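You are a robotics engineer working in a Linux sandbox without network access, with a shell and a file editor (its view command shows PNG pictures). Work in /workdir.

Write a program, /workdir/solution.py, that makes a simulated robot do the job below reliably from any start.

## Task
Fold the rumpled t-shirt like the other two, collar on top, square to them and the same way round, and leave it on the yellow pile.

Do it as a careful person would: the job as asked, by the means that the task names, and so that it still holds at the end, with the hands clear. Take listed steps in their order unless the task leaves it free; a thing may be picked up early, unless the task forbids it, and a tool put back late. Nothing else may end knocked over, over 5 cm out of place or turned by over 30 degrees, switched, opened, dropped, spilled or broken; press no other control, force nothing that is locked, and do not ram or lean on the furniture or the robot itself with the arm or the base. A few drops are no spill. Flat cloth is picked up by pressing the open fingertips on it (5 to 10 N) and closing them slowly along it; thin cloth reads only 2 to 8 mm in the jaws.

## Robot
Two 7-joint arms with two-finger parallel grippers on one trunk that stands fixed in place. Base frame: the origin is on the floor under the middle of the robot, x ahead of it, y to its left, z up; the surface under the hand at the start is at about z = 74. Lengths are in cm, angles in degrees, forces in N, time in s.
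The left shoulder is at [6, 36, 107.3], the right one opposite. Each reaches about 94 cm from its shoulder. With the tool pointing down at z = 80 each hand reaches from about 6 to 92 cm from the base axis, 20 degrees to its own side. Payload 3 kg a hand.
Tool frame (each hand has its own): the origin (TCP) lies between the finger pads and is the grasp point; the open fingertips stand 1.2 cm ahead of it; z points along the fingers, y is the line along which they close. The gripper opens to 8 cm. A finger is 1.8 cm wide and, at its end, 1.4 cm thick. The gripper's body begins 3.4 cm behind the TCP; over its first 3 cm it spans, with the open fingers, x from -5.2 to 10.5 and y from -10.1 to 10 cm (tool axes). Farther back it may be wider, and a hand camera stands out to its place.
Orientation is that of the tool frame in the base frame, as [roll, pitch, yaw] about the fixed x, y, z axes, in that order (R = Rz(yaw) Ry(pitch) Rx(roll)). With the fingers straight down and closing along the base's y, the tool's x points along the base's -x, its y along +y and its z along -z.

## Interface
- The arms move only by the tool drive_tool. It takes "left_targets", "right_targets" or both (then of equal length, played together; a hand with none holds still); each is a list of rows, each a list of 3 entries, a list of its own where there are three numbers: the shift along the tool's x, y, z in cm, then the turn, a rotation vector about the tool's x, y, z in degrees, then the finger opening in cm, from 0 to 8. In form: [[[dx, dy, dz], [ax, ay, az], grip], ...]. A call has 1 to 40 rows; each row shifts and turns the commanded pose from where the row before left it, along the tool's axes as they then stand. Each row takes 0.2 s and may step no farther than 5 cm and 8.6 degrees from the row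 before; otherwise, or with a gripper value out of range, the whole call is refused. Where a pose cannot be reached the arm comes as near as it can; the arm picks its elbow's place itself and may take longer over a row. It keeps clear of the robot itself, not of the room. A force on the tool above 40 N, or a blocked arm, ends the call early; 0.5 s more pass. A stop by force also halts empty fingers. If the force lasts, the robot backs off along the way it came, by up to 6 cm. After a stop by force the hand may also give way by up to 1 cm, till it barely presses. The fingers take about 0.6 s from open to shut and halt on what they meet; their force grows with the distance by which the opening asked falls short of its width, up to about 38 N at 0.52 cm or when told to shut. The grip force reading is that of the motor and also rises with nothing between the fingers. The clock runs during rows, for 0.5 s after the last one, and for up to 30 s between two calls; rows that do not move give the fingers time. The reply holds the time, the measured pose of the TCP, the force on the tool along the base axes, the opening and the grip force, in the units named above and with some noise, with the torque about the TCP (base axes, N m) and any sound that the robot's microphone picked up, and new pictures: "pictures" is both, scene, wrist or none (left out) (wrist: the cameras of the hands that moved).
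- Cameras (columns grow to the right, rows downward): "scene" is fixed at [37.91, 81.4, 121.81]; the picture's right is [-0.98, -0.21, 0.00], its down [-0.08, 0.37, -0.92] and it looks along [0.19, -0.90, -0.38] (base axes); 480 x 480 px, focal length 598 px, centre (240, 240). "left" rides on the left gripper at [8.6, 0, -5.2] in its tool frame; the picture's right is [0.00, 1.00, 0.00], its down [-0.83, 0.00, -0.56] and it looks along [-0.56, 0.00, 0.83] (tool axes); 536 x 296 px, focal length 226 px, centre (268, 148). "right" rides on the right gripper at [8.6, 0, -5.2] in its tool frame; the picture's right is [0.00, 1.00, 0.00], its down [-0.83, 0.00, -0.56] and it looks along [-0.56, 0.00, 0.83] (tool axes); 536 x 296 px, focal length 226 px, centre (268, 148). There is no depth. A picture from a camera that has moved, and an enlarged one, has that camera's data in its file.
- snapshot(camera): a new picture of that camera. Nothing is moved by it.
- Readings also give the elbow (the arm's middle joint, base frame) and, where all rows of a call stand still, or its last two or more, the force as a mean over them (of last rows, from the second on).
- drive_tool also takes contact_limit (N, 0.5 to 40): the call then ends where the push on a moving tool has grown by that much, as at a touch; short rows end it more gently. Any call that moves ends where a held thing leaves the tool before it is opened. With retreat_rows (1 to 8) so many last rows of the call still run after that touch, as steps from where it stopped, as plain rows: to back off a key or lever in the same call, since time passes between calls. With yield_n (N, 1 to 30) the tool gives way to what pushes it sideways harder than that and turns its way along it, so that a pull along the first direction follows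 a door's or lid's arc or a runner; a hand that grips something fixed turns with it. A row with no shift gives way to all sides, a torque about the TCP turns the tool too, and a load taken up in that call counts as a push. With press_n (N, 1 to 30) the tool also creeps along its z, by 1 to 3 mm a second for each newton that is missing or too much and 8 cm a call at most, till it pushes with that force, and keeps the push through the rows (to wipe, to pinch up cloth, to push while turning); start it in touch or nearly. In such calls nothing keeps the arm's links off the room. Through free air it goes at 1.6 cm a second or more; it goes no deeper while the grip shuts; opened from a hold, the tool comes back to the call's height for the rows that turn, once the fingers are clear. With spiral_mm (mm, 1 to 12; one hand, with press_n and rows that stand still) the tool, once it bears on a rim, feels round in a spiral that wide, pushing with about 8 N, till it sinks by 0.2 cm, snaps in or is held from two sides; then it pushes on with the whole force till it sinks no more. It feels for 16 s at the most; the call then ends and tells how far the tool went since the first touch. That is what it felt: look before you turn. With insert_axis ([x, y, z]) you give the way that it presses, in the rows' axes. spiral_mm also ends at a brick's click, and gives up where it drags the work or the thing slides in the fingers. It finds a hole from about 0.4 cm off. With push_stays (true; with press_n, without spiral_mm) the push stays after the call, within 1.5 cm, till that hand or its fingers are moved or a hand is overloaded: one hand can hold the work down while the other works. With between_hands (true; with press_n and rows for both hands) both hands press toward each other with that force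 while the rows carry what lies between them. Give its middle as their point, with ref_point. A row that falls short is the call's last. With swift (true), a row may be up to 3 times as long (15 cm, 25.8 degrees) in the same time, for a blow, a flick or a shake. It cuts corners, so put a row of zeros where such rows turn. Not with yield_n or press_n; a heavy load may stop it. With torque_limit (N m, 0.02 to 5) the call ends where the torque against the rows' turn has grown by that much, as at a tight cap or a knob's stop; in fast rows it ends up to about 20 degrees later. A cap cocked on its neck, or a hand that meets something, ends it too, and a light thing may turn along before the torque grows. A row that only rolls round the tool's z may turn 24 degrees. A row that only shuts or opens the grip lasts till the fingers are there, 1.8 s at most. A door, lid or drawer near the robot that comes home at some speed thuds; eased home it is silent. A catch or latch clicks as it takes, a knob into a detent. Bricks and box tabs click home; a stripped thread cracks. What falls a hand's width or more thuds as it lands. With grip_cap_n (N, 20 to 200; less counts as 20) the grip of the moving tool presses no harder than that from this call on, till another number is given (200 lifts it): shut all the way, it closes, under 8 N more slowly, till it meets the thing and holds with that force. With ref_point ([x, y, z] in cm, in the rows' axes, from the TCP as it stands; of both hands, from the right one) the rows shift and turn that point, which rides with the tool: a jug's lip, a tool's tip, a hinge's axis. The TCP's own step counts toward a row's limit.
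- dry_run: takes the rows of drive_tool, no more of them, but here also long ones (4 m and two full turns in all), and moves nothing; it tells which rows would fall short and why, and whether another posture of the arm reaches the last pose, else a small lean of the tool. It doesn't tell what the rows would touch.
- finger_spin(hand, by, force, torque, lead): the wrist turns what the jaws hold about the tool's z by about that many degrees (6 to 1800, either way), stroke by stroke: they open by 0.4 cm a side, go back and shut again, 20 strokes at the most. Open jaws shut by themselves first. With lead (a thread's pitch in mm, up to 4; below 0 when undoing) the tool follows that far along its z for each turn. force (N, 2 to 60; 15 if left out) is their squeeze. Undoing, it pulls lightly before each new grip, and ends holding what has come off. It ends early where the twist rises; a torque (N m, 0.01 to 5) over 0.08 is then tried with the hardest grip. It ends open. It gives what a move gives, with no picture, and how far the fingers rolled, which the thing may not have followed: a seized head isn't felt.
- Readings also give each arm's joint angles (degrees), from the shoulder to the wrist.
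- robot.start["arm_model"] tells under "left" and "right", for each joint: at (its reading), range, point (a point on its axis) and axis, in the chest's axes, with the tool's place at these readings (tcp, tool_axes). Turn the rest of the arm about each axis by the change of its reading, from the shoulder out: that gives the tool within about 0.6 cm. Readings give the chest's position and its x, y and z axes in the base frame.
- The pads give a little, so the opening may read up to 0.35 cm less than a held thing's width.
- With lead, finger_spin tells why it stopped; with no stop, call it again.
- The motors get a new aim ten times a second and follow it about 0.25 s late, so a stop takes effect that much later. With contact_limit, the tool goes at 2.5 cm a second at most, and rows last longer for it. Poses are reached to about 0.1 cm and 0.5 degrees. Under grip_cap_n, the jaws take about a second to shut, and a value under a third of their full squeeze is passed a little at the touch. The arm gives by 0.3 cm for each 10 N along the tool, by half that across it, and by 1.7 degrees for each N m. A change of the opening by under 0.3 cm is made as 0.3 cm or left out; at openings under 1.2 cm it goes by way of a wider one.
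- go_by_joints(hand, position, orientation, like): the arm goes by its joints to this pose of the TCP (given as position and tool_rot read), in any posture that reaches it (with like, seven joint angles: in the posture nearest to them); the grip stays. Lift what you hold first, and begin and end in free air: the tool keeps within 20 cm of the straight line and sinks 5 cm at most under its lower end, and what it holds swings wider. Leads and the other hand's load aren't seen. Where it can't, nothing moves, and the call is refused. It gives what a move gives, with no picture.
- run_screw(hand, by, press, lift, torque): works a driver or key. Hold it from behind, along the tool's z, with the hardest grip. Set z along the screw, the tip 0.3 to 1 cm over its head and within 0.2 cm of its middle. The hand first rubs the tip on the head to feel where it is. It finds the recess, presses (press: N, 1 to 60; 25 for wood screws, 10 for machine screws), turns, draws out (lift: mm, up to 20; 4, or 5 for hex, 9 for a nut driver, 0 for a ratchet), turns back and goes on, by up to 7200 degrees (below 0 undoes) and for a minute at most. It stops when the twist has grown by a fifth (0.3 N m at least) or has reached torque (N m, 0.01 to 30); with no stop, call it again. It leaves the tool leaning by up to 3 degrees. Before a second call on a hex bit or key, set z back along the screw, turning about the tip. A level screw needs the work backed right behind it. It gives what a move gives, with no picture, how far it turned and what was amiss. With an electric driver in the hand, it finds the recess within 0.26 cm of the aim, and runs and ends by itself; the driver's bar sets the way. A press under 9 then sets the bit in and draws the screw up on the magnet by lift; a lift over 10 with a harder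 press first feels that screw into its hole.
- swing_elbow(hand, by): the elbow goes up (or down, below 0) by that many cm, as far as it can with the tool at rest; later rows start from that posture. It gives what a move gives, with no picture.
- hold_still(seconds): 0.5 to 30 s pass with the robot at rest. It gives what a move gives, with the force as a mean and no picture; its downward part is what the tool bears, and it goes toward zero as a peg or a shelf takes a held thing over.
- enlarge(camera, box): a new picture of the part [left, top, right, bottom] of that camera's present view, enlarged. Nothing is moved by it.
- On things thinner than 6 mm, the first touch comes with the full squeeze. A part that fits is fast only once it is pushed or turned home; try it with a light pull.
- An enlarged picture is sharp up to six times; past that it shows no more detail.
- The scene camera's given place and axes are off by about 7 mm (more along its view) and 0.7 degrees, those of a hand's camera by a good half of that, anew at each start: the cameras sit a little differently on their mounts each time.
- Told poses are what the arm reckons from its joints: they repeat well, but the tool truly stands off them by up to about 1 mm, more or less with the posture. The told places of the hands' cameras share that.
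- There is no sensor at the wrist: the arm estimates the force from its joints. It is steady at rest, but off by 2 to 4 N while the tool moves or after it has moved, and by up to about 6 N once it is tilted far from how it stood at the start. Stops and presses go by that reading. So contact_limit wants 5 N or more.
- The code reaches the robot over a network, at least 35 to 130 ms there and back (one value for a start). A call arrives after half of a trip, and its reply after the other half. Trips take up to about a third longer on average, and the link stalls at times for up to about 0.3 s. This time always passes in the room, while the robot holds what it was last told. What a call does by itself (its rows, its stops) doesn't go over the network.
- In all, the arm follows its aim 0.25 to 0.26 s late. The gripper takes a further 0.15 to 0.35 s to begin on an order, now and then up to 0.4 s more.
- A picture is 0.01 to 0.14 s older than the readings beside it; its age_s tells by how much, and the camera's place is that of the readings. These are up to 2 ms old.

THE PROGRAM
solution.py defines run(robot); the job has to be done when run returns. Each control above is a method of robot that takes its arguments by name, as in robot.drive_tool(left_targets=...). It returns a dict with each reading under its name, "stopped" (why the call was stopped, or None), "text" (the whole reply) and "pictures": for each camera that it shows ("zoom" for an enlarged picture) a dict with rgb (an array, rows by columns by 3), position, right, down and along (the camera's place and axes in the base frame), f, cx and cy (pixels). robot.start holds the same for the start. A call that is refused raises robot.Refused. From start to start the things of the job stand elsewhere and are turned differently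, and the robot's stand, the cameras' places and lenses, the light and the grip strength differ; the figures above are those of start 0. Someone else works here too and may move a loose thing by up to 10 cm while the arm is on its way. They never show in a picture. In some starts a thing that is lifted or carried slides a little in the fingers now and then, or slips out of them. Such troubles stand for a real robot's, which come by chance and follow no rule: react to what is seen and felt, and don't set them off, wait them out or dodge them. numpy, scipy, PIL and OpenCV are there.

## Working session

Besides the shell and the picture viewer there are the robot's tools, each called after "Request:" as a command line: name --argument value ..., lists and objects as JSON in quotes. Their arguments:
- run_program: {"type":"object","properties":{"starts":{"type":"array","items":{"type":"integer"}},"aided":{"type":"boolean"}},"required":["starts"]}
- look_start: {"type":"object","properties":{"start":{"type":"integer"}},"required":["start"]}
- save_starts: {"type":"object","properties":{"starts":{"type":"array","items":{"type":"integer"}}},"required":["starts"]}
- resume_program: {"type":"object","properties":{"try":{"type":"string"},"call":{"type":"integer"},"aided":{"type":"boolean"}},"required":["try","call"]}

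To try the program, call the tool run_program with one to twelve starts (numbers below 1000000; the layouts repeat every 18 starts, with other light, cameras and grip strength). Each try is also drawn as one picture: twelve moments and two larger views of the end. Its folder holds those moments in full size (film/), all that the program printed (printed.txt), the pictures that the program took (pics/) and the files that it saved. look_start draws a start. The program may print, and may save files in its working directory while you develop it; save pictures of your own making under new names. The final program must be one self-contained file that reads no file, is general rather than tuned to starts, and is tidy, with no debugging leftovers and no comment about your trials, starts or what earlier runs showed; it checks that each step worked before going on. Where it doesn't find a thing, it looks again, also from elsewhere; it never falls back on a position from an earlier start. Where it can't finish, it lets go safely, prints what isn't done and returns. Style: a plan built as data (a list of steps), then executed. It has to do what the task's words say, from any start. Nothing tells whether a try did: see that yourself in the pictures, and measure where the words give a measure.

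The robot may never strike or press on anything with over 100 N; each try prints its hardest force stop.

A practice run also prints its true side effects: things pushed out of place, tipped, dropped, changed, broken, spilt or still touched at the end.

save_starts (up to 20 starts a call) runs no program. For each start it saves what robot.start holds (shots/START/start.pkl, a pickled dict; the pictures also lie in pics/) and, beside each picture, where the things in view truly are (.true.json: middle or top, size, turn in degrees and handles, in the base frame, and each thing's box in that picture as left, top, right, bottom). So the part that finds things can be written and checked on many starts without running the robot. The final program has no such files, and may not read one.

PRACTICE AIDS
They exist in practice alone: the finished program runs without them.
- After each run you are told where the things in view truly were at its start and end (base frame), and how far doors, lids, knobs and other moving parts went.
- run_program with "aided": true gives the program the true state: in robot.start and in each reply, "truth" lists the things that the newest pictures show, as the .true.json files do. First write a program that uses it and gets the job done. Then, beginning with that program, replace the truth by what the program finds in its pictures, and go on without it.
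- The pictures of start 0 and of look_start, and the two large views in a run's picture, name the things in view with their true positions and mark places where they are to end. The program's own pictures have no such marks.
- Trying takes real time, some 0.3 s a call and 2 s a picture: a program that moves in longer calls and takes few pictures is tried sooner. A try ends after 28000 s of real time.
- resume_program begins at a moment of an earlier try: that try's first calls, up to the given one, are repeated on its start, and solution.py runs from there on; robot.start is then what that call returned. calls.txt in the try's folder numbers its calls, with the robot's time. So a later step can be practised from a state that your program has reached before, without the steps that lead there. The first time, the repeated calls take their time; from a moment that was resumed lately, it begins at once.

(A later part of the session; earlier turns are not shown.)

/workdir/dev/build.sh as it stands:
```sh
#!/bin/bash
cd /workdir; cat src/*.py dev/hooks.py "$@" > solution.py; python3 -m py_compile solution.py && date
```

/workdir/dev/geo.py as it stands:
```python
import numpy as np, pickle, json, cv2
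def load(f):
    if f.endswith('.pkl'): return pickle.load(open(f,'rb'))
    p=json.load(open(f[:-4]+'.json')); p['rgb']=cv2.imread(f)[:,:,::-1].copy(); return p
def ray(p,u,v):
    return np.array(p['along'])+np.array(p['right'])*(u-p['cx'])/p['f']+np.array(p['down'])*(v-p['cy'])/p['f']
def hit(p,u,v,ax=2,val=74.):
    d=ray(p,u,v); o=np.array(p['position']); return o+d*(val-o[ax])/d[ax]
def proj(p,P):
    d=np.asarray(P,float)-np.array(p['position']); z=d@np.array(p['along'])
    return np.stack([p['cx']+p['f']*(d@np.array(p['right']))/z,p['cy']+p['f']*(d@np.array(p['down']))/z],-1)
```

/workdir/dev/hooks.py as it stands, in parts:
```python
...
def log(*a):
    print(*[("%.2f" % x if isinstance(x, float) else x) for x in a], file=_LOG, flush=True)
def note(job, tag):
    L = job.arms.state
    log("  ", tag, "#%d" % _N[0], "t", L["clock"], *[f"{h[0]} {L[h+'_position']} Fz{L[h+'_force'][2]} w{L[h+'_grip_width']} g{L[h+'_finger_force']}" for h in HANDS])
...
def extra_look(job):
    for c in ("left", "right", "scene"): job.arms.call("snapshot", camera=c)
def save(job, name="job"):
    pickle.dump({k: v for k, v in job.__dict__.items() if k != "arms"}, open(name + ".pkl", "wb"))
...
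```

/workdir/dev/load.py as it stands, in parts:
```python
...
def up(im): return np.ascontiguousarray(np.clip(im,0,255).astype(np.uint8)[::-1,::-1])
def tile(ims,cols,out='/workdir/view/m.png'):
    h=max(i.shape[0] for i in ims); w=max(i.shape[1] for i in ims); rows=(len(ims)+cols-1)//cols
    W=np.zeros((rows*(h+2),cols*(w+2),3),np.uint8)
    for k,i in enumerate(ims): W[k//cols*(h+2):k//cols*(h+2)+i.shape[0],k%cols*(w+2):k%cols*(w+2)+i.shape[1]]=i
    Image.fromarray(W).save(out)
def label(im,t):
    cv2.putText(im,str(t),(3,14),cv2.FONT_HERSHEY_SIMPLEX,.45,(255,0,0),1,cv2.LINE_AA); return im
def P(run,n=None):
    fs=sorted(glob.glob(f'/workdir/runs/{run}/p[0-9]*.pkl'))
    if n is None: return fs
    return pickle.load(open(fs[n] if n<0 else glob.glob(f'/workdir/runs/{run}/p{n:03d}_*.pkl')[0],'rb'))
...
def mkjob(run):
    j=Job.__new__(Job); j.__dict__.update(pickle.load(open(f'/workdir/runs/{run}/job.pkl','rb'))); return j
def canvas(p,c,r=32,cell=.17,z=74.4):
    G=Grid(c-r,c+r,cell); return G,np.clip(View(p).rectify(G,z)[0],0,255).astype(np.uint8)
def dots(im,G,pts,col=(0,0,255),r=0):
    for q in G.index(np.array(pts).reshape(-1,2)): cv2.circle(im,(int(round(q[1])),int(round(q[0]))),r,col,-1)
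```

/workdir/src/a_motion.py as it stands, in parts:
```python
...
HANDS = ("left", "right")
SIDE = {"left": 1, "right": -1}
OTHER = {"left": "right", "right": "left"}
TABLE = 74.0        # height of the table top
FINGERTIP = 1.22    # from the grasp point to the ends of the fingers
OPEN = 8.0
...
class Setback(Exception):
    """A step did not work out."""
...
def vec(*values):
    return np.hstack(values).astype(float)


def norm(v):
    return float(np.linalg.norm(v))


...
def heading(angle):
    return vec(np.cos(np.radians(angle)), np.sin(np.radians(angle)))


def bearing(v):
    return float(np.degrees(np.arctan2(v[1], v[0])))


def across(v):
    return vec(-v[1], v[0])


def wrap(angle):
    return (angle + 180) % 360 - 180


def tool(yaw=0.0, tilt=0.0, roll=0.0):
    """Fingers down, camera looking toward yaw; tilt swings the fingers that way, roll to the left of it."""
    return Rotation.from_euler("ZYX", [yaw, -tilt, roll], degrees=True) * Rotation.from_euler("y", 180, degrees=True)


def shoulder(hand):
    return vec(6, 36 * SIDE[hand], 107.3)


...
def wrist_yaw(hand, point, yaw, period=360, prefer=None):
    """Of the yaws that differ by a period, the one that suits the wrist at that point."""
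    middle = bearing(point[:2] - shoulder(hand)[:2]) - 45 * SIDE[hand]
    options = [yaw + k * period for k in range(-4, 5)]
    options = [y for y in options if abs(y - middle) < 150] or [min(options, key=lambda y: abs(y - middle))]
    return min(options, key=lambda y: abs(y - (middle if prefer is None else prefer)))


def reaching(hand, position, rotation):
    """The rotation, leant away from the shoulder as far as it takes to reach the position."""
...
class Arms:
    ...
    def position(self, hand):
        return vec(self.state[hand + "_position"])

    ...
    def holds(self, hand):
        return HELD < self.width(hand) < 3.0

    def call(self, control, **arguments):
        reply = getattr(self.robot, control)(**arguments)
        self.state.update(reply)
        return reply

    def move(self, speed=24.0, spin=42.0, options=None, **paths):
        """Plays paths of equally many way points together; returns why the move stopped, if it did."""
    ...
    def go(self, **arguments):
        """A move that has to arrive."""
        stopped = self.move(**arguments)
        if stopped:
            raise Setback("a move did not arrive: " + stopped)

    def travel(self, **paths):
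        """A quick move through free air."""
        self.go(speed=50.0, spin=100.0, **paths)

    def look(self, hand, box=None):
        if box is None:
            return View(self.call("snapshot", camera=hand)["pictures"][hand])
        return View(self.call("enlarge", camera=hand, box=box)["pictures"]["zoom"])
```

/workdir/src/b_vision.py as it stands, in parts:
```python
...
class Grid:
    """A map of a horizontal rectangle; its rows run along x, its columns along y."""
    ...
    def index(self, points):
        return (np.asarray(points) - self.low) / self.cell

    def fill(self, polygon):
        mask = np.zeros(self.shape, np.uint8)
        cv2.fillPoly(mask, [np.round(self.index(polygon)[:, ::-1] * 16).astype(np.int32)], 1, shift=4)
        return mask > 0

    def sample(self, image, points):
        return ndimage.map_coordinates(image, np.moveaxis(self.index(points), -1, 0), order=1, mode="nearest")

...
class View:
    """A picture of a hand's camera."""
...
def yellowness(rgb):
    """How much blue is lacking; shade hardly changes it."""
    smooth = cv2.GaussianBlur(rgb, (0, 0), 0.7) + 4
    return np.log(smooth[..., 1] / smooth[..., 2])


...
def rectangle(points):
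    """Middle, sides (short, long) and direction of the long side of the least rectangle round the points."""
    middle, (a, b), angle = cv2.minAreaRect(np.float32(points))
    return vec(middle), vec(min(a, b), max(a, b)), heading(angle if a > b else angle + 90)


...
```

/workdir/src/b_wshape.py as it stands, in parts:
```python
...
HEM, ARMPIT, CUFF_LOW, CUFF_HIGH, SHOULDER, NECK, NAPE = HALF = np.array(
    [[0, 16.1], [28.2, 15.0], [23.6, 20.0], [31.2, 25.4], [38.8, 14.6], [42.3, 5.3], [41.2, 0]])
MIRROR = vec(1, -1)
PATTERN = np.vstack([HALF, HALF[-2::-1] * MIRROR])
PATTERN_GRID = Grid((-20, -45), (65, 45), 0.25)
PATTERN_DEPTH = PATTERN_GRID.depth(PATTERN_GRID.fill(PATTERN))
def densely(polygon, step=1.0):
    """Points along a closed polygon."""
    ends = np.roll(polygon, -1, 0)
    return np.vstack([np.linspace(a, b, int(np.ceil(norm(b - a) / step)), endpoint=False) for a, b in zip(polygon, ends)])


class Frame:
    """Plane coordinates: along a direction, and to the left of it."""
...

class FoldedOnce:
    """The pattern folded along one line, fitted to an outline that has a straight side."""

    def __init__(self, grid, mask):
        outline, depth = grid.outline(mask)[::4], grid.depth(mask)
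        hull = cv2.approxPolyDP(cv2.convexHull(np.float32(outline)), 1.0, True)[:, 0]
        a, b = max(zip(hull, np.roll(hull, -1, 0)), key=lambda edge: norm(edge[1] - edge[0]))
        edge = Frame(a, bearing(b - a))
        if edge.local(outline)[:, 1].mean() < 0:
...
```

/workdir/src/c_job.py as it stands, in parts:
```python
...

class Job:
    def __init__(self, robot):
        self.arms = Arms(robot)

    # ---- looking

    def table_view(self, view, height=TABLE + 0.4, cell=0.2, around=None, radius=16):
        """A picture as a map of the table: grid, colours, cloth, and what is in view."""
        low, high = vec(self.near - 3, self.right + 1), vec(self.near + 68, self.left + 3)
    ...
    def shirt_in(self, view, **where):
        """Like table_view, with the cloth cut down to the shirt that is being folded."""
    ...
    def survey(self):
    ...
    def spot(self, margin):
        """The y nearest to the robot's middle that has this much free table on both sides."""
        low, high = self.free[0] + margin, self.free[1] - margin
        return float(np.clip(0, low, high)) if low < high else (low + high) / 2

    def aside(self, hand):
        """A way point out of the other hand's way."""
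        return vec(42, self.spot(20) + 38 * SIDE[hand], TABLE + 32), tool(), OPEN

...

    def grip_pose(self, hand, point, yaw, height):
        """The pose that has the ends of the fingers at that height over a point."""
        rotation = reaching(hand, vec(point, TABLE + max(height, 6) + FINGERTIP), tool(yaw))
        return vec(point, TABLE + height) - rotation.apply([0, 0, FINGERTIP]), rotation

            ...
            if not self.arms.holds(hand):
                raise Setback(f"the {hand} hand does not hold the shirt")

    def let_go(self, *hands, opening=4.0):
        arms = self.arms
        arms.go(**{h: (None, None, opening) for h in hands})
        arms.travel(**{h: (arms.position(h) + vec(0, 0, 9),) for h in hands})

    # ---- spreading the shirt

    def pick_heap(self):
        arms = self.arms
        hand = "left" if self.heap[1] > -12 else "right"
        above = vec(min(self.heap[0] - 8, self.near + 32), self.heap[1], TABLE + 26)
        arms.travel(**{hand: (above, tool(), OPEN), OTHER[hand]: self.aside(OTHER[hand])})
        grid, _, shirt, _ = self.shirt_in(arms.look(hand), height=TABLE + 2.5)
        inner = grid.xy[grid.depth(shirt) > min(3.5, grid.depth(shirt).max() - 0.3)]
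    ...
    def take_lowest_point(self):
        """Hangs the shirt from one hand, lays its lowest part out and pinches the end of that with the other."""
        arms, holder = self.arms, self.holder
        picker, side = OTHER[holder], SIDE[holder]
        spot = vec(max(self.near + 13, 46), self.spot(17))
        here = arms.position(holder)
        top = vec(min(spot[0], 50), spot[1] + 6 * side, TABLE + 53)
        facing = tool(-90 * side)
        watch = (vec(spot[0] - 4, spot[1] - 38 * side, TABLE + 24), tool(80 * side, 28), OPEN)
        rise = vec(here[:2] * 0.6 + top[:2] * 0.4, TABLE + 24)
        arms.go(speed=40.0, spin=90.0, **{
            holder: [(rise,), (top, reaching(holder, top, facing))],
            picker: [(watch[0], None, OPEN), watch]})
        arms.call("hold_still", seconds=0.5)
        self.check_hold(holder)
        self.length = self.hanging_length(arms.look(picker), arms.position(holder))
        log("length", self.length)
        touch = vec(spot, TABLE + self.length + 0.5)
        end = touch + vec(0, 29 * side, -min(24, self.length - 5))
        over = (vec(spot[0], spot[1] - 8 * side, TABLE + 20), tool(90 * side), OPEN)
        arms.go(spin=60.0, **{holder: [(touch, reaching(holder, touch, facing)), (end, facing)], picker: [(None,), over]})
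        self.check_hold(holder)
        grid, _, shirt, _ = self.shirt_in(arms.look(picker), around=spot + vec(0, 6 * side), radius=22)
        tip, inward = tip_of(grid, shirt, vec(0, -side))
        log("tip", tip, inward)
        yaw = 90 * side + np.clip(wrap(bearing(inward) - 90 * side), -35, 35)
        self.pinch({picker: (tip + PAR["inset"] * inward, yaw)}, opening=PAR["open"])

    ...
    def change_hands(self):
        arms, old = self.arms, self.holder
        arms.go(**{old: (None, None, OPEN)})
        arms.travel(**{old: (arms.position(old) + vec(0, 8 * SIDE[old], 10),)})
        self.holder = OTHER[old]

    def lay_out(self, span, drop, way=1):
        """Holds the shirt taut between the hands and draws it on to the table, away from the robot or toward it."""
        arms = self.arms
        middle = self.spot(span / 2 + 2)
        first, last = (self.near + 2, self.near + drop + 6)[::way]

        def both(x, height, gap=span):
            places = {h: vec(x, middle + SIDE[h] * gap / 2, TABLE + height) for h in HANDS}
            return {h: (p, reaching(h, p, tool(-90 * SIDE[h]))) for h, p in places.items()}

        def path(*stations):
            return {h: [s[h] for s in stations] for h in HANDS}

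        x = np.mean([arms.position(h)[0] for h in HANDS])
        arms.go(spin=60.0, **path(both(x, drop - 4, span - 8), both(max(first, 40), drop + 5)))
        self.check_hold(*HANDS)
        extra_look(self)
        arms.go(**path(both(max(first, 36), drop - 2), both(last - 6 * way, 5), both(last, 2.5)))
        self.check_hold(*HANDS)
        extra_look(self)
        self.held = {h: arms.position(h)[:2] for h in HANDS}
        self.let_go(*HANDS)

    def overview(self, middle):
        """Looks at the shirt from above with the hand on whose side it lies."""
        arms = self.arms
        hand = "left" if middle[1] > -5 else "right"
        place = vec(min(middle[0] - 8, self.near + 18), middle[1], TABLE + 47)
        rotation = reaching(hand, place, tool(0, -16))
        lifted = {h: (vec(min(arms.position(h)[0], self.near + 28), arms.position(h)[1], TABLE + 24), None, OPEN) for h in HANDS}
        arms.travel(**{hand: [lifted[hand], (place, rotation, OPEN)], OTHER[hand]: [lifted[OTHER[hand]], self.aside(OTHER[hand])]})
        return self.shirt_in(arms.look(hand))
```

```bash
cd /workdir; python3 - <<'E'
import collections,re
T=collections.OrderedDict()
for l in open('/workdir/runs/010_start0/log.txt'):
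    a,b=l.split('|',1); g,cx,cy,ang,t=a.split()
    k='.'
    if 'every row' not in b:
        k=''
        for part in b.split(' / '):
            k+=part.strip()[0].upper()+('2' if re.search(r'row (1, )?2',part) else '1')+('s' if 'stretched' in part else '')+('c' if 'other arm' in part else '')+('j' if 'joint' in part else '')+('o' if 'body' in part or 'trunk' in part else '')
    T.setdefault((g,cx,cy,t),[]).append(k)
print(' '*24,[-90,-60,-30,0,30,60,90])
for k,v in sorted(T.items()): print('%-24s'%(k,),' '.join('%-9s'%x for x in v))
E
```

```text
                         [-90, -60, -30, 0, 30, 60, 90]
('14', '50', '-15', '0') .         .         .         .         L2c       L2c       L2cR2c   
('14', '50', '-15', '18') L1s       .         .         .         .         .         .        
('14', '50', '0', '0')   L2cR2c    .         .         .         .         L2c       L2cR2c   
('14', '50', '0', '18')  .         .         .         .         .         .         .        
('14', '50', '20', '0')  L2cR2c    .         .         .         .         .         .        
('14', '50', '20', '18') .         .         .         .         .         .         R2s      
('14', '65', '0', '0')   .         L2cR2c    .         .         .         L2c       R2c      
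('14', '65', '0', '18')  L2s       .         .         .         .         .         R2s      
('14', '65', '20', '0')  L2cR2c    L2cR2c    .         .         .         R2s       L2cR2s   
('14', '65', '20', '18') R1c       .         .         .         .         R2s       R2s      
('32', '50', '-15', '0') L2s       .         .         .         .         .         .        
('32', '50', '-15', '18') L2s       R2j       .         .         .         .         .        
('32', '50', '0', '0')   .         .         .         .         .         .         .        
('32', '50', '0', '18')  L1s       .         .         .         .         .         R1s      
('32', '50', '20', '0')  .         .         .         .         .         .         R2s      
('32', '50', '20', '18') .         .         .         .         .         L2j       L2jR2s   
('32', '65', '0', '0')   L2s       L1s       .         .         .         R1s       R2s      
('32', '65', '0', '18')  L2s       L2s       .         .         .         R2s       R2s      
('32', '65', '20', '0')  L1sR1c    .         .         .         .         R2s       R2s      
('32', '65', '20', '18') L2sR2c    L2s       .         .         .         R2s       R2s      
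```

```bash
cd /workdir && python3 - <<'E'
s=open('src/b_wshape.py').read()
s=s[:s.index('class FoldedOnce')]
s+='''class Shape:
    """The pattern as it lies on the table: placed in a frame, the part to the right of a crease folded over."""

    def __init__(self, values):
        self.frame = Frame(values[:2], values[2])
        angle, offset = values[3:] if len(values) > 3 else (0, -80)
        self.crease = Frame(MIDDLE + heading(angle + 90) * offset, angle)

    def world(self, points):
        local = self.crease.local(points)
        return self.frame.world(self.crease.world(np.stack([local[..., 0], np.abs(local[..., 1])], -1)))

    def flap(self, point):
        """0 for a point of the pattern that lies in the larger part, 1 for one that is folded over."""
        return int(self.crease.local(point)[1] < 0)

    def layers(self, points):
        """How deep points of the table lie within each of the two parts."""
        local = self.crease.local(self.frame.local(points))
        return np.array([np.minimum(PATTERN_GRID.sample(PATTERN_DEPTH, self.crease.world(local * flip)), local[..., 1])
                         for flip in (1, MIRROR)])


def flat_guesses(grid, mask):
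    """The places where the flat pattern overlaps best with a mask."""
    cells = Grid(grid.xy[mask].mean(0) - 48, grid.xy[mask].mean(0) + 48, 1.5)
    seen = np.float32(grid.sample(np.pad(mask[1:-1, 1:-1], 1).astype(float), cells.xy)) - 0.3
    patch = Grid((-36, -36), (36.1, 36.1), cells.cell)
    found = []
    for angle in range(0, 360, 6):
        turned = Frame((0, 0), angle)
        shape = np.float32(patch.fill(turned.world(PATTERN - MIDDLE)))
        _, score, _, (column, row) = cv2.minMaxLoc(cv2.matchTemplate(seen, shape, cv2.TM_CCORR))
        found.append((score / shape.sum(), vec(cells.xy[row, column] + 36 - turned.world(MIDDLE), angle)))
    return best_apart(found, 2, 3)


def folded_guesses(grid, mask, edge):
    """The creases along a straight side of a mask whose folded shapes overlap best with it."""
    cells = Grid((-60, 0), (60, 55), 1.5)
    inner = PATTERN_GRID.xy[::4, ::4][PATTERN_DEPTH[::4, ::4] > 0]
    middle = edge.local(grid.xy[mask])[:, 0].mean()
    seen = grid.sample(np.pad(mask[1:-1, 1:-1], 1).astype(float), edge.world(cells.xy + vec(middle, 0) + 0.75)) > 0.5
    found = []
    for angle in range(0, 360, 4):
        turned = Frame(MIDDLE, angle).local(inner)
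        for offset in np.arange(*np.percentile(turned[:, 1], [4, 52]), 1.5):
            shape = np.zeros(cells.shape, bool)
            shape[tuple(cells.index(np.c_[turned[:, 0], np.abs(turned[:, 1] - offset)]).astype(int).T)] = True
            shift = int(round(np.nonzero(shape)[0].mean() - np.nonzero(seen)[0].mean()))
            shape = np.roll(shape, -shift, 0)
            crease = Frame(MIDDLE + heading(angle + 90) * offset, angle)
            origin = edge.world(crease.local((0, 0)) + vec(middle - shift * cells.cell, 0))
            found.append(((shape & seen).sum() / (shape | seen).sum(), vec(origin, edge.angle - angle, angle, offset)))
    return best_apart(found, 3, 4)


def best_apart(found, index, count):
    """The best of some scored guesses whose angles differ."""
    chosen = []
    for _, guess in sorted(found, key=lambda f: -f[0]):
        if len(chosen) < count and all(abs(wrap(guess[index] - other[index])) > 15 for other in chosen):
            chosen.append(guess)
    return chosen


def straight_sides(outline):
    """Frames along the longest straight sides of an outline, with the inside to their left."""
    hull = cv2.approxPolyDP(cv2.convexHull(np.float32(outline)), 1.2, True)[:, 0]
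    sides = []
    for a, b in sorted(zip(hull, np.roll(hull, -1, 0)), key=lambda side: -norm(side[1] - side[0]))[:3]:
        if norm(b - a) > 24:
            inward = Frame(a, bearing(b - a)).local(outline)[:, 1].mean() > 0
            sides.append(Frame(a, bearing(b - a)) if inward else Frame(b, bearing(a - b)))
    return sides


def fit_shape(grid, mask):
    """The flat or once folded pattern that fits a mask best; its match is the share of the outline it explains."""
    outline, depth, rim = grid.outline(mask)[::4], grid.depth(mask), densely(PATTERN)

    def misfit(values):
        shape = Shape(values)
        return np.r_[shape.layers(outline).max(0), np.minimum(grid.sample(depth, shape.world(rim)), 0)]

    guesses = flat_guesses(grid, mask) + [g for side in straight_sides(outline) for g in folded_guesses(grid, mask, side)]
    fits = [optimize.least_squares(misfit, guess, loss="cauchy", f_scale=0.6, max_nfev=25, x_scale=[1, 1, 2, 2, 1][:len(guess)])
            for guess in guesses]
    best = min(fits, key=lambda fit: fit.cost + len(fit.x))
    shape = Shape(best.x)
    shape.match = float(np.mean(np.abs(best.fun[:len(outline)]) < 1.0))
    return shape
'''
s=s.replace('MIRROR = vec(1, -1)','MIDDLE = vec(22, 0)\nMIRROR = vec(1, -1)')
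open('src/b_wshape.py','w').write(s)
E
cat > /tmp/a.py <<'E'
exec(open('/workdir/dev/load.py').read())
import time
ims=[]
for r in ['007_start%d'%i for i in (0,1,3,5,7,8,10,11,14,15)]+['009_start0']:
    j=mkjob(r if r[:3]=='007' else '007_start0'); p=P(r,-1)
    g,rgb,m,seen=j.shirt_in(View(p)); t0=time.time(); sh=fit_shape(g,m)
    G,im=canvas(p,g.xy[m].mean(0),cell=.2)
    dots(im,G,g.outline(m)[::3],(255,255,255)); dots(im,G,sh.world(densely(PATTERN,.4)))
    ims.append(label(up(im),'%s %.2f %.1fs'%(r,sh.match,time.time()-t0)))
tile(ims,4)
E
python3 /tmp/a.py
```

```text
(no output)
```

View /workdir/view/m.png

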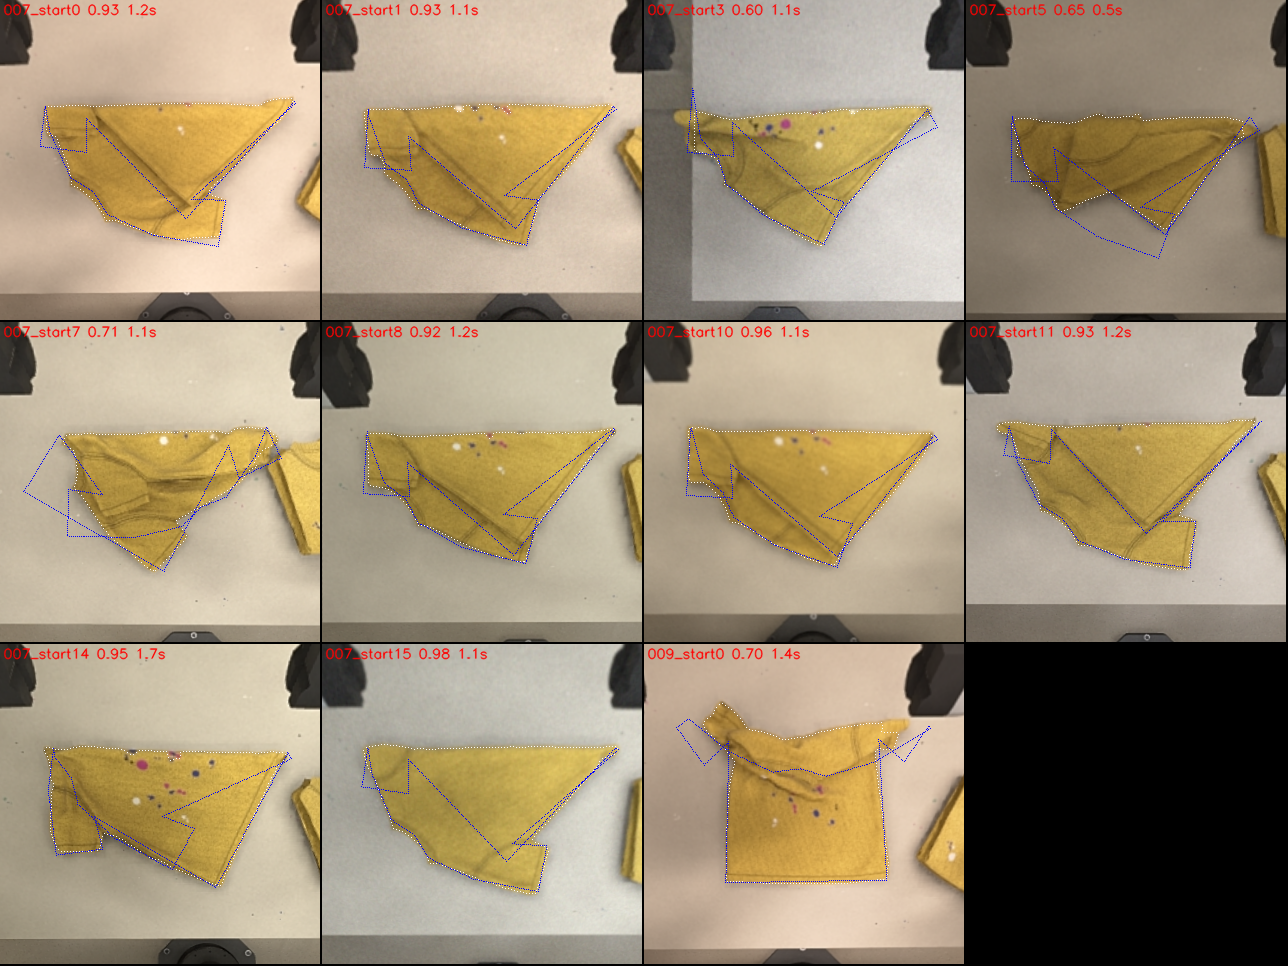

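```bash
cd /workdir && python3 - <<'E'
s=open('src/c_job.py').read()
# ---- holding part
a=s.index('    def grip_pose'); b=s.index('    # ---- spreading the shirt')
s=s[:a]+'''    def grip_pose(self, hand, point, yaw, height, lean=(0, 0)):
        """The pose that has the ends of the fingers at that height over a point; the hand leans so many degrees."""
        rotation = Rotation.from_rotvec(vec(across(lean), 0), degrees=True) * tool(yaw)
        rotation = reaching(hand, vec(point, TABLE + max(height, 6) + FINGERTIP), rotation)
        return vec(point, TABLE + height) - rotation.apply([0, 0, FINGERTIP]), rotation

    def pinch(self, grips, opening=4.0, height=1.5):
        """Presses the open fingers on the cloth at {hand: (point, yaw)} and shuts them slowly."""
        arms = self.arms
        arms.travel(**{h: [(*self.grip_pose(h, *g, height + 5), opening), self.grip_pose(h, *g, height)]
                       for h, g in grips.items()})
        for hand in grips:
            below = arms.position(hand) - vec(0, 0, height + 1.0)
            if not arms.move(speed=2.5, options={"contact_limit": 5}, **{hand: (below,)}):
                raise Setback("the fingers met nothing")
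        note(self, "touch")
        paths = {}
        for hand in grips:
            press = arms.position(hand) - vec(0, 0, PAR["press"])
            sway = arms.rotation(hand).apply([0.06, 0, 0])
            widths = np.r_[opening, np.linspace(opening, 1.2, 5)[1:], 0, 0, 0]
            paths[hand] = [(press + sway * (-1) ** i, None, w) for i, w in enumerate(widths)]
            paths[hand].append((press + vec(0, 0, 1.5),))
        arms.go(**paths)
        self.check_hold(*grips)
        loose = [h for h in grips if arms.state[h + "_finger_force"] < 15]
        if loose:
            arms.go(**{h: [(None, None, arms.width(h) + 0.01), (None, None, 0.0)] for h in loose})
            self.check_hold(*grips)

    def check_hold(self, *hands):
        note(self, "hold")
        for hand in hands:
            if not self.arms.holds(hand):
                raise Setback(f"the {hand} hand does not hold the shirt")

    def let_go(self, *hands, opening=4.0, sweep=(0, 0)):
        """Opens the fingers, wipes the pleat that they held over to one side and lifts them."""
        arms = self.arms
        arms.go(**{h: (None, None, opening) for h in hands})
        arms.go(**{h: [(arms.position(h) + vec(sweep, 0),), (arms.position(h) + vec(sweep, 4.5),),
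                       (arms.position(h) + vec(sweep, 9),)] for h in hands})

'''+s[b:]
s+='''
    # ---- laying the shirt flat

    def choose_holds(self, grid, mask, shape, face_up):
        """Two points of the pattern to hang the shirt from, and the pattern's direction that then points up."""
        depth = grid.depth(mask)
        inner = grid.xy[depth > 1.1]
        hem = vec(1.8, HEM[1] - PAR["hem_inset"])
        pairs = [(hem * (1, s), vec(sleeve) * (1, s), vec(0, s)) for sleeve in PAR["sleeves"] for s in (1, -1)]
        pairs += [(vec(2.2, 14), vec(2.2, -14), vec(-1, 0)), (vec(37.7, 11), vec(37.7, -11), vec(1, 0)),
                  (vec(39, 7.5), vec(39, -7.5), vec(1, 0))]
        for first, second, up in pairs:
            flap = shape.flap(max(first, second, key=lambda p: abs(shape.crease.local(p)[1])))
            points, places = [], []
            for point in (first, second):
                wanted = shape.world(point)
                place = wanted if grid.sample(depth, wanted[None])[0] > 1.1 else inner[np.argmin(np.linalg.norm(inner - wanted, axis=1))]
                fingers = shape.world(np.array([point - 2.5 * up, point, point + 2.5 * up]))
                on_crease = abs(shape.crease.local(point)[1]) < 3 and point[0] < 5
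                free = shape.flap(point) == flap and shape.layers(fingers)[1 - flap].max() < -0.7
                if norm(place - wanted) < 2.5 and (free or on_crease):
                    points.append(shape.pattern(place, flap))
                    places.append(place)
            if len(points) < 2:
                continue
            options = []
            for left, right in ((0, 1), (1, 0)):
                sense = np.sign((points[left] - points[right]) @ across(up))
                turn = wrap(bearing(shape.way(across(up) * sense, flap)) - 90)
                flips = sense != (1, -1)[flap]
                grips = {h: (places[i], turn - 90 * SIDE[h]) for h, i in zip(HANDS, (left, right))}
                reach = max(norm(p - shoulder(h)[:2]) for h, (p, _) in grips.items())
                if abs(turn) < 110 and reach < 86:
                    wrong = face_up is not None and flips != (face_up != bool(flap))
                    options.append((100 * wrong + abs(turn), grips, dict(zip(HANDS, (points[left], points[right]))), up))
            if options:
                return min(options, key=lambda option: option[0])[1:]
        return None

    def lay_flat(self, grips, holds, up):
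        """Hangs the shirt from two points and draws it on to the table; a side that it hung by is folded in."""
        arms = self.arms
        self.pinch(grips)
        sideways = across(up) * np.sign((holds["left"] - holds["right"]) @ across(up))
        extent, tail = PATTERN @ sideways, (PATTERN @ up).min()
        by_side = abs(up[1]) > 0.5
        first = max(self.near + (-1 if by_side else 2), 32)
        origin = vec(first - tail, self.spot(np.ptp(extent) / 2 + 3) - (extent.min() + extent.max()) / 2)
        drop = {h: holds[h] @ up - BITE - tail for h in HANDS}
        flat = {h: vec(first + drop[h], origin[1] + holds[h] @ sideways) for h in HANDS}

        def station(hand, x, height):
            return self.grip_pose(hand, vec(x, flat[hand][1]), -90 * SIDE[hand], height)

        arms.go(speed=35.0, spin=70.0, **{h: [
            self.grip_pose(h, grips[h][0] * 0.8 + vec(first - 7, flat[h][1]) * 0.2, grips[h][1], 22),
            station(h, first - 7, drop[h] + 5)] for h in HANDS})
        self.check_hold(*HANDS)
        arms.call("snapshot", camera="scene")
        arms.go(**{h: [station(h, first - 5, drop[h] - 1), station(h, flat[h][0] - 8, 5),
                       station(h, flat[h][0] - 0.7, 2.5)] for h in HANDS})
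        self.check_hold(*HANDS)
        if by_side and PAR["integrated"]:
            self.fold_over({h: (flat[h], -90 * SIDE[h]) for h in HANDS}, Frame(origin + vec(FOLD, 0), 180))
        else:
            self.let_go(*HANDS, sweep=(2.5, 0))
        self.middle = origin + vec(MIDDLE @ up, MIDDLE @ sideways)

    # ---- folding

    def fold_over(self, grips, line, height=2.0):
        """Carries what the fingers hold at {hand: (point, yaw)} in an arc over a line, along the line's own x."""
        paths = {}
        for hand, (point, yaw) in grips.items():
            behind, beside = line.local(point)
            paths[hand] = []
            for angle in range(30, 181, 25):
                cos, sin = heading(angle)
                place = line.world((behind * cos - PAR["loss"] * angle / 180, beside))
                lean = line.axes[0] * PAR["lean"] * max(0, -cos)
                paths[hand].append(self.grip_pose(hand, place, yaw, height - 0.85 * behind * sin, lean))
        self.arms.go(speed=16.0, **paths)
        self.check_hold(*grips)
        self.let_go(*grips, sweep=line.axes[0] * PAR["sweep"])

    def is_face_up(self, grid, rgb, shape):
        """Whether the print shows on the part of the body that nothing is folded over."""
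        layers = shape.layers(grid.xy)
        bare = (layers[0] > 2) & (layers[1] < -1)
        score = yellowness(rgb)
        area = (bare & (score < np.median(score[bare]) * 0.6)).sum() * grid.cell ** 2
        log("print", area, "of", bare.sum() * grid.cell ** 2)
        return bool(area > 0.6)

    def fold_near_side(self, shape):
        side = -np.sign(shape.crease.local((20, -20))[1] - shape.crease.local((20, 20))[1])
        points = [vec(1.8, HEM[1] - PAR["hem_inset"]) * (1, side), vec(30.3, 22) * (1, side)]
        places = sorted(shape.world(np.array(points)), key=lambda p: -p[1])
        crease = Frame(shape.frame.world(shape.crease.world((0, 0))), shape.frame.angle + shape.crease.angle)
        line = Frame(crease.world((0, 2 * FOLD)), crease.angle - 90)
        grips = {h: (p, wrap(line.angle) - 90 * SIDE[h]) for h, p in zip(HANDS, places)}
        self.pinch(grips)
        self.fold_over({h: (p + line.axes[0] * BITE, yaw) for h, (p, yaw) in grips.items()}, line, 2.5)
        self.collar = shape.way(vec(1, 0), 0)
        self.middle = line.world((FOLD, line.local(shape.world(MIDDLE))[1]))

    def measure(self, height):
        """The folded shirt's frame (x toward the collar end), length and width."""
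        grid, _, mask, _ = self.overview(self.middle, height)
        middle, sides, direction = rectangle(grid.xy[mask])
        if abs(direction @ self.collar) < 0.7:
            sides, direction = sides[::-1], across(direction)
        self.middle, self.collar = middle, direction * np.sign(direction @ self.collar)
        log("measured", middle, sides, bearing(self.collar), "fill", mask.sum() * grid.cell ** 2 / np.prod(sides))
        return Frame(middle, bearing(self.collar)), sides[1], sides[0]

    def fold_in_half(self):
        frame, length, width = self.measure(1.2)
        end = PAR["half_end"]
        hand = "left" if frame.origin[1] > 0 else "right"
        point = frame.world((end * (length / 2 - (3.3 if end > 0 else 2.2)), 0))
        yaw = wrist_yaw(hand, point, frame.angle + 90, 180, 0)
        self.arms.travel(**{OTHER[hand]: self.aside(OTHER[hand])})
        self.pinch({hand: (point, yaw)}, height=2.5)
        line = Frame(frame.origin, frame.angle + (180 if end > 0 else 0))
        self.fold_over({hand: (point + line.axes[0] * BITE, yaw)}, line, 3.0)
        self.middle = line.world((length / 4, 0))
        self.collar = line.axes[0]

    def carry_to_pile(self):
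        arms = self.arms
        frame, length, width = self.measure(2.0)
        end, flip = PAR["carry_end"], PAR["half_end"] < 0
        target = Frame(self.pile[0], bearing(self.pile[2] * np.sign(self.pile[2][0])))
        inset = PAR["carry_inset"]
        point = frame.world((end * (length / 2 - inset), 0))
        turn = wrap(target.angle - frame.angle + 180 * flip)
        yaw = min((frame.angle + k * 90 for k in range(-5, 6, 2)), key=lambda y: max(abs(y - 70), abs(y + turn - 45)))
        arms.travel(left=self.aside("left"))
        self.pinch({"right": (point, yaw)}, height=4.0, opening=PAR["carry_open"])
        drop = length - inset - PAR["carry_open"] / 2

        def station(along, height):
            return self.grip_pose("right", target.world((end * (along - length / 2), 0)), yaw + turn, 4.2 + height)

        arms.go(spin=60.0, right=[self.grip_pose("right", point - frame.axes[0] * end * drop * 0.7, yaw, drop + 2),
                                  self.grip_pose("right", point - frame.axes[0] * end * drop * 0.7, yaw, drop + 9),
                                  station(-4, drop + 4)])
        self.check_hold("right")
        arms.call("snapshot", camera="scene")
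        arms.go(speed=15.0, right=[station(-3, drop - 1), station(drop - 4, 5), station(drop - 0.5, 2.5)])
        self.check_hold("right")
        self.let_go("right", sweep=target.axes[0] * end * 2.0)
        arms.travel(right=(vec(target.origin - vec(9, 0), TABLE + 32), tool(0, -10), OPEN))
        arms.look("right")
'''
s=s.replace('''    def overview(self, middle):''','''    def overview(self, middle, height=0.6):''').replace('''return self.shirt_in(arms.look(hand))

''','''return self.shirt_in(arms.look(hand), height=TABLE + height)

''')
s=s.replace('''        self.check_hold(*HANDS)
        extra_look(self)
''','''        self.check_hold(*HANDS)
''')
s=s.replace('''        self.held = {h: arms.position(h)[:2] for h in HANDS}
''','''        self.middle = vec(last - 14 * way, middle)
''')
s=s.replace('''PAR["inset"] * inward, yaw)}, opening=PAR["open"])''','''2.7 * inward, yaw)})''')
s=s.replace('class Job:','''BITE = 2.0   # a pinch gathers this much cloth from each side
FOLD = 9.3   # from the shirt's middle line to a side fold


class Job:''')
open('src/c_job.py','w').write(s)
s=open('src/b_wshape.py').read()
s=s.replace('''    def flap(self, point):''','''    def pattern(self, points, flap):
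        """The points of one part of the pattern that lie at these points of the table."""
        return self.crease.world(self.crease.local(self.frame.local(points)) * MIRROR ** flap)

    def way(self, direction, flap):
        """Where a direction in one part of the pattern points on the table."""
        return (direction @ self.crease.axes.T * MIRROR ** flap) @ self.crease.axes @ self.frame.axes

    def flap(self, point):''')
open('src/b_wshape.py','w').write(s)
E
cat > dev/e5.py <<'E'
def run(robot):
    rng = np.random.default_rng(int(robot.start['pictures']['scene']['rgb'].sum()))
    S = [(30.3, 22), (33.5, 18.2), (37, 14)]
    k = int(rng.integers(3))
    PAR.update(press=0.2, hem_inset=float(rng.choice([1.0, 2.0])), sleeves=S[k:] + S[:k][::-1], integrated=True, loss=1.0,
               lean=float(rng.choice([0, 16])), sweep=2.5, half_end=int(rng.choice([-1, 1])), carry_end=int(rng.choice([-1, 1])),
               carry_inset=2.0, carry_open=5.0)
    log(PAR)
    job = Job(robot)
    try:
        job.survey(); save(job)
        job.pick_heap()
        job.take_lowest_point()
        job.change_hands()
        job.take_lowest_point()
        job.lay_out(job.length - 4, 30)
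        for i in range(3):
            grid, rgb, mask, seen = job.overview(job.middle); save(job)
            shape = fit_shape(grid, mask)
            up = job.is_face_up(grid, rgb, shape) if i else None
            log("SHAPE #%d" % _N[0], shape.match, "crease", wrap(shape.crease.angle), shape.crease.local((22, 0))[1], "up", up)
            if i and shape.match > 0.8 and abs(np.sin(np.radians(shape.crease.angle))) < 0.2 and abs(shape.crease.local((22, 0))[1] - FOLD) < 3 and (not up or i == 2):
                break
            choice = job.choose_holds(grid, mask, shape, up) if shape.match > 0.6 else None
            log("choice", choice)
            if choice is None or i == 2: raise Setback("no holds")
            job.lay_flat(*choice)
        job.fold_near_side(shape); save(job)
        job.fold_in_half(); save(job)
        job.carry_to_pile()
        note(job, 'end')
    except Exception as e:
        log(traceback.format_exc()); print(repr(e)); extra_look(job)
    print(int(time.time() - _T0))
E
cat > /tmp/a.py <<'E'
exec(open('/workdir/dev/load.py').read())
log=print
PAR=dict(hem_inset=2.0,sleeves=[(30.3, 22), (33.5, 18.2), (37, 14)])
ims=[]
for r in ['007_start%d'%i for i in (0,1,3,5,7,8,10,11,14,15)]+['009_start0']:
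    j=mkjob(r if r[:3]=='007' else '007_start0'); p=P(r,-1)
    g,rgb,m,seen=j.shirt_in(View(p)); sh=fit_shape(g,m)
    G,im=canvas(p,g.xy[m].mean(0),cell=.2)
    c=j.choose_holds(g,m,sh,None); print(r,c,j.is_face_up(g,rgb,sh))
    if c:
        for h,(q,yaw) in c[0].items():
            dots(im,G,[q+heading(yaw+90)*s for s in (-2.7,2.7)],(255,0,0) if h=='left' else (0,0,255),4); dots(im,G,[q,q+heading(yaw)],(0,0,0),1)
    ims.append(label(up(im),'%s %.2f'%(r,sh.match)))
tile(ims,4)
E
python3 /tmp/a.py
```

```text
print 0.0 of 162.24000000000004
007_start0 ({'left': (array([42., -0.]), -45.025520567910746), 'right': (array([ 67.2, -14.6]), 134.97447943208925)}, {'left': array([30.3, 22. ]), 'right': array([ 2.1, 14.4])}, array([0., 1.])) False
print 0.0 of 84.76000000000002
007_start1 ({'left': (array([43.9, 15. ]), -50.018989651266594), 'right': (array([66.6, -6.6]), 129.9810103487334)}, {'left': array([33.5, 18.2]), 'right': array([ 2.4, 14.7])}, array([0., 1.])) False
print 0.0 of 9.880000000000003
007_start3 None False
print 0.0 of 111.48000000000002
007_start5 None False
print 0.0 of 63.52000000000001
007_start7 None False
print 0.0 of 19.600000000000005
007_start8 ({'left': (array([56.8, 19.3]), -49.7333063540332), 'right': (array([77.4, -7.6]), 130.2666936459668)}, {'left': array([ 37., -14.]), 'right': array([  3.2, -15.7])}, array([ 0., -1.])) False
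print 0.0 of 62.80000000000001
007_start10 ({'left': (array([44.1,  1.4]), -54.68983059720881), 'right': (array([ 65.2, -22. ]), 125.31016940279119)}, {'left': array([33.5, 18.2]), 'right': array([ 2.2, 14.6])}, array([0., 1.])) False
print 0.0 of 207.92000000000004
007_start11 ({'left': (array([55.8, -1.6]), -42.55365809718381), 'right': (array([ 81.2, -14.4]), 137.4463419028162)}, {'left': array([30.3, 22. ]), 'right': array([ 2.9, 14.3])}, array([0., 1.])) False
print 0.8000000000000002 of 172.28000000000003
007_start14 ({'left': (array([44.5, 38.3]), -118.12842688857182), 'right': (array([38.1,  9.4]), 61.87157311142818)}, {'left': array([30.3, 22. ]), 'right': array([ 1.8, 14.1])}, array([0., 1.])) True
print 0.0 of 171.64000000000004
007_start15 ({'left': (array([57.7, -4.7]), -45.98150243318352), 'right': (array([ 82.2, -18.8]), 134.01849756681648)}, {'left': array([30.3, 22. ]), 'right': array([ 3.1, 14.2])}, array([0., 1.])) False
print 15.120000000000003 of 537.2800000000001
009_start0 ({'left': (array([45.1, 18.5]), -89.01830786541038), 'right': (array([45.6, -9.5]), 90.98169213458962)}, {'left': array([ 2.2, 14. ]), 'right': array([  2.2, -14. ])}, array([-1.,  0.])) True
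```

View /workdir/view/m.png

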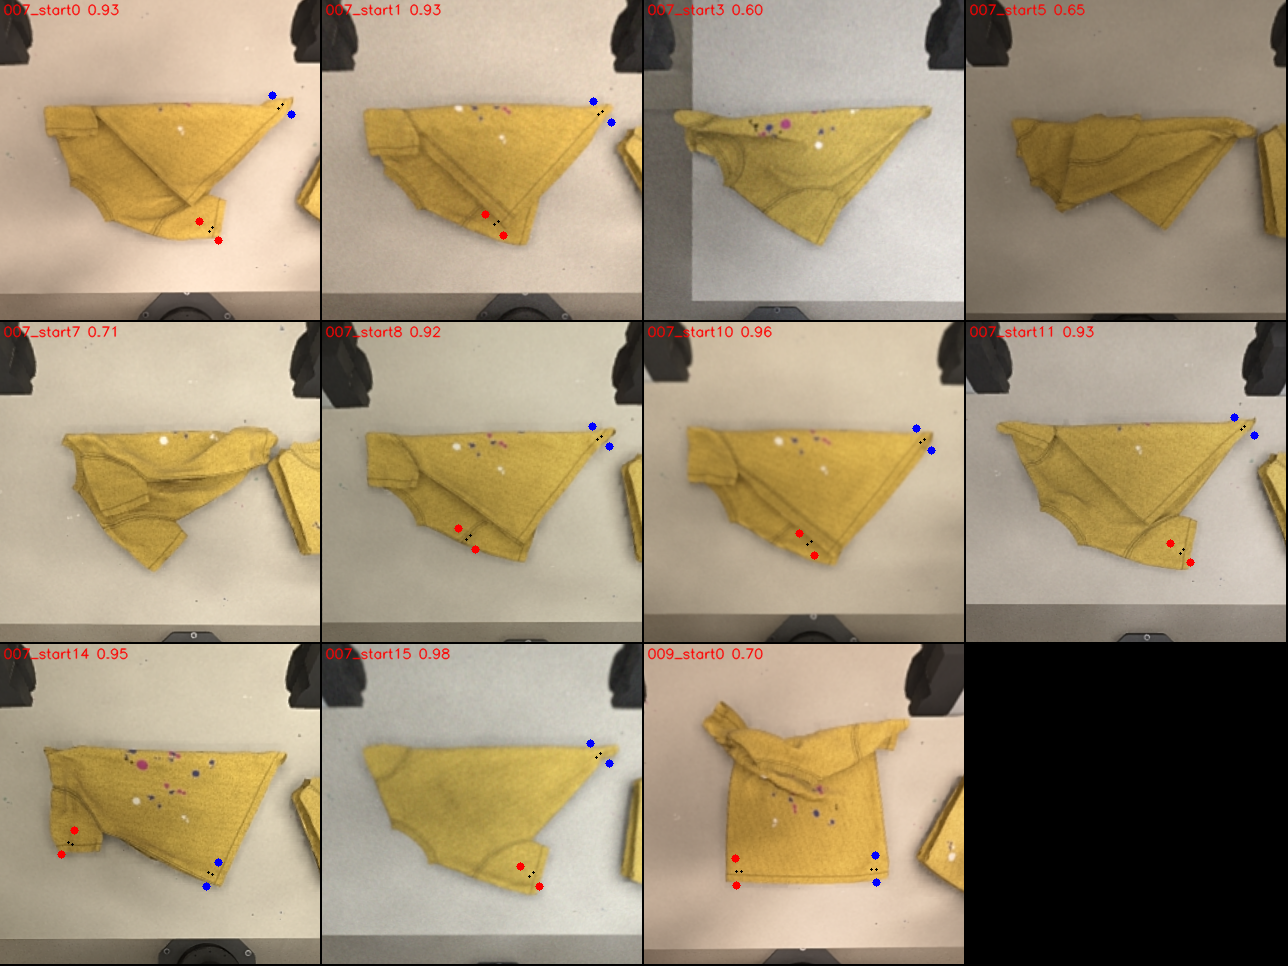

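```bash
cd /workdir && dev/build.sh dev/e5.py
```

```text
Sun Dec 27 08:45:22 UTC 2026
```

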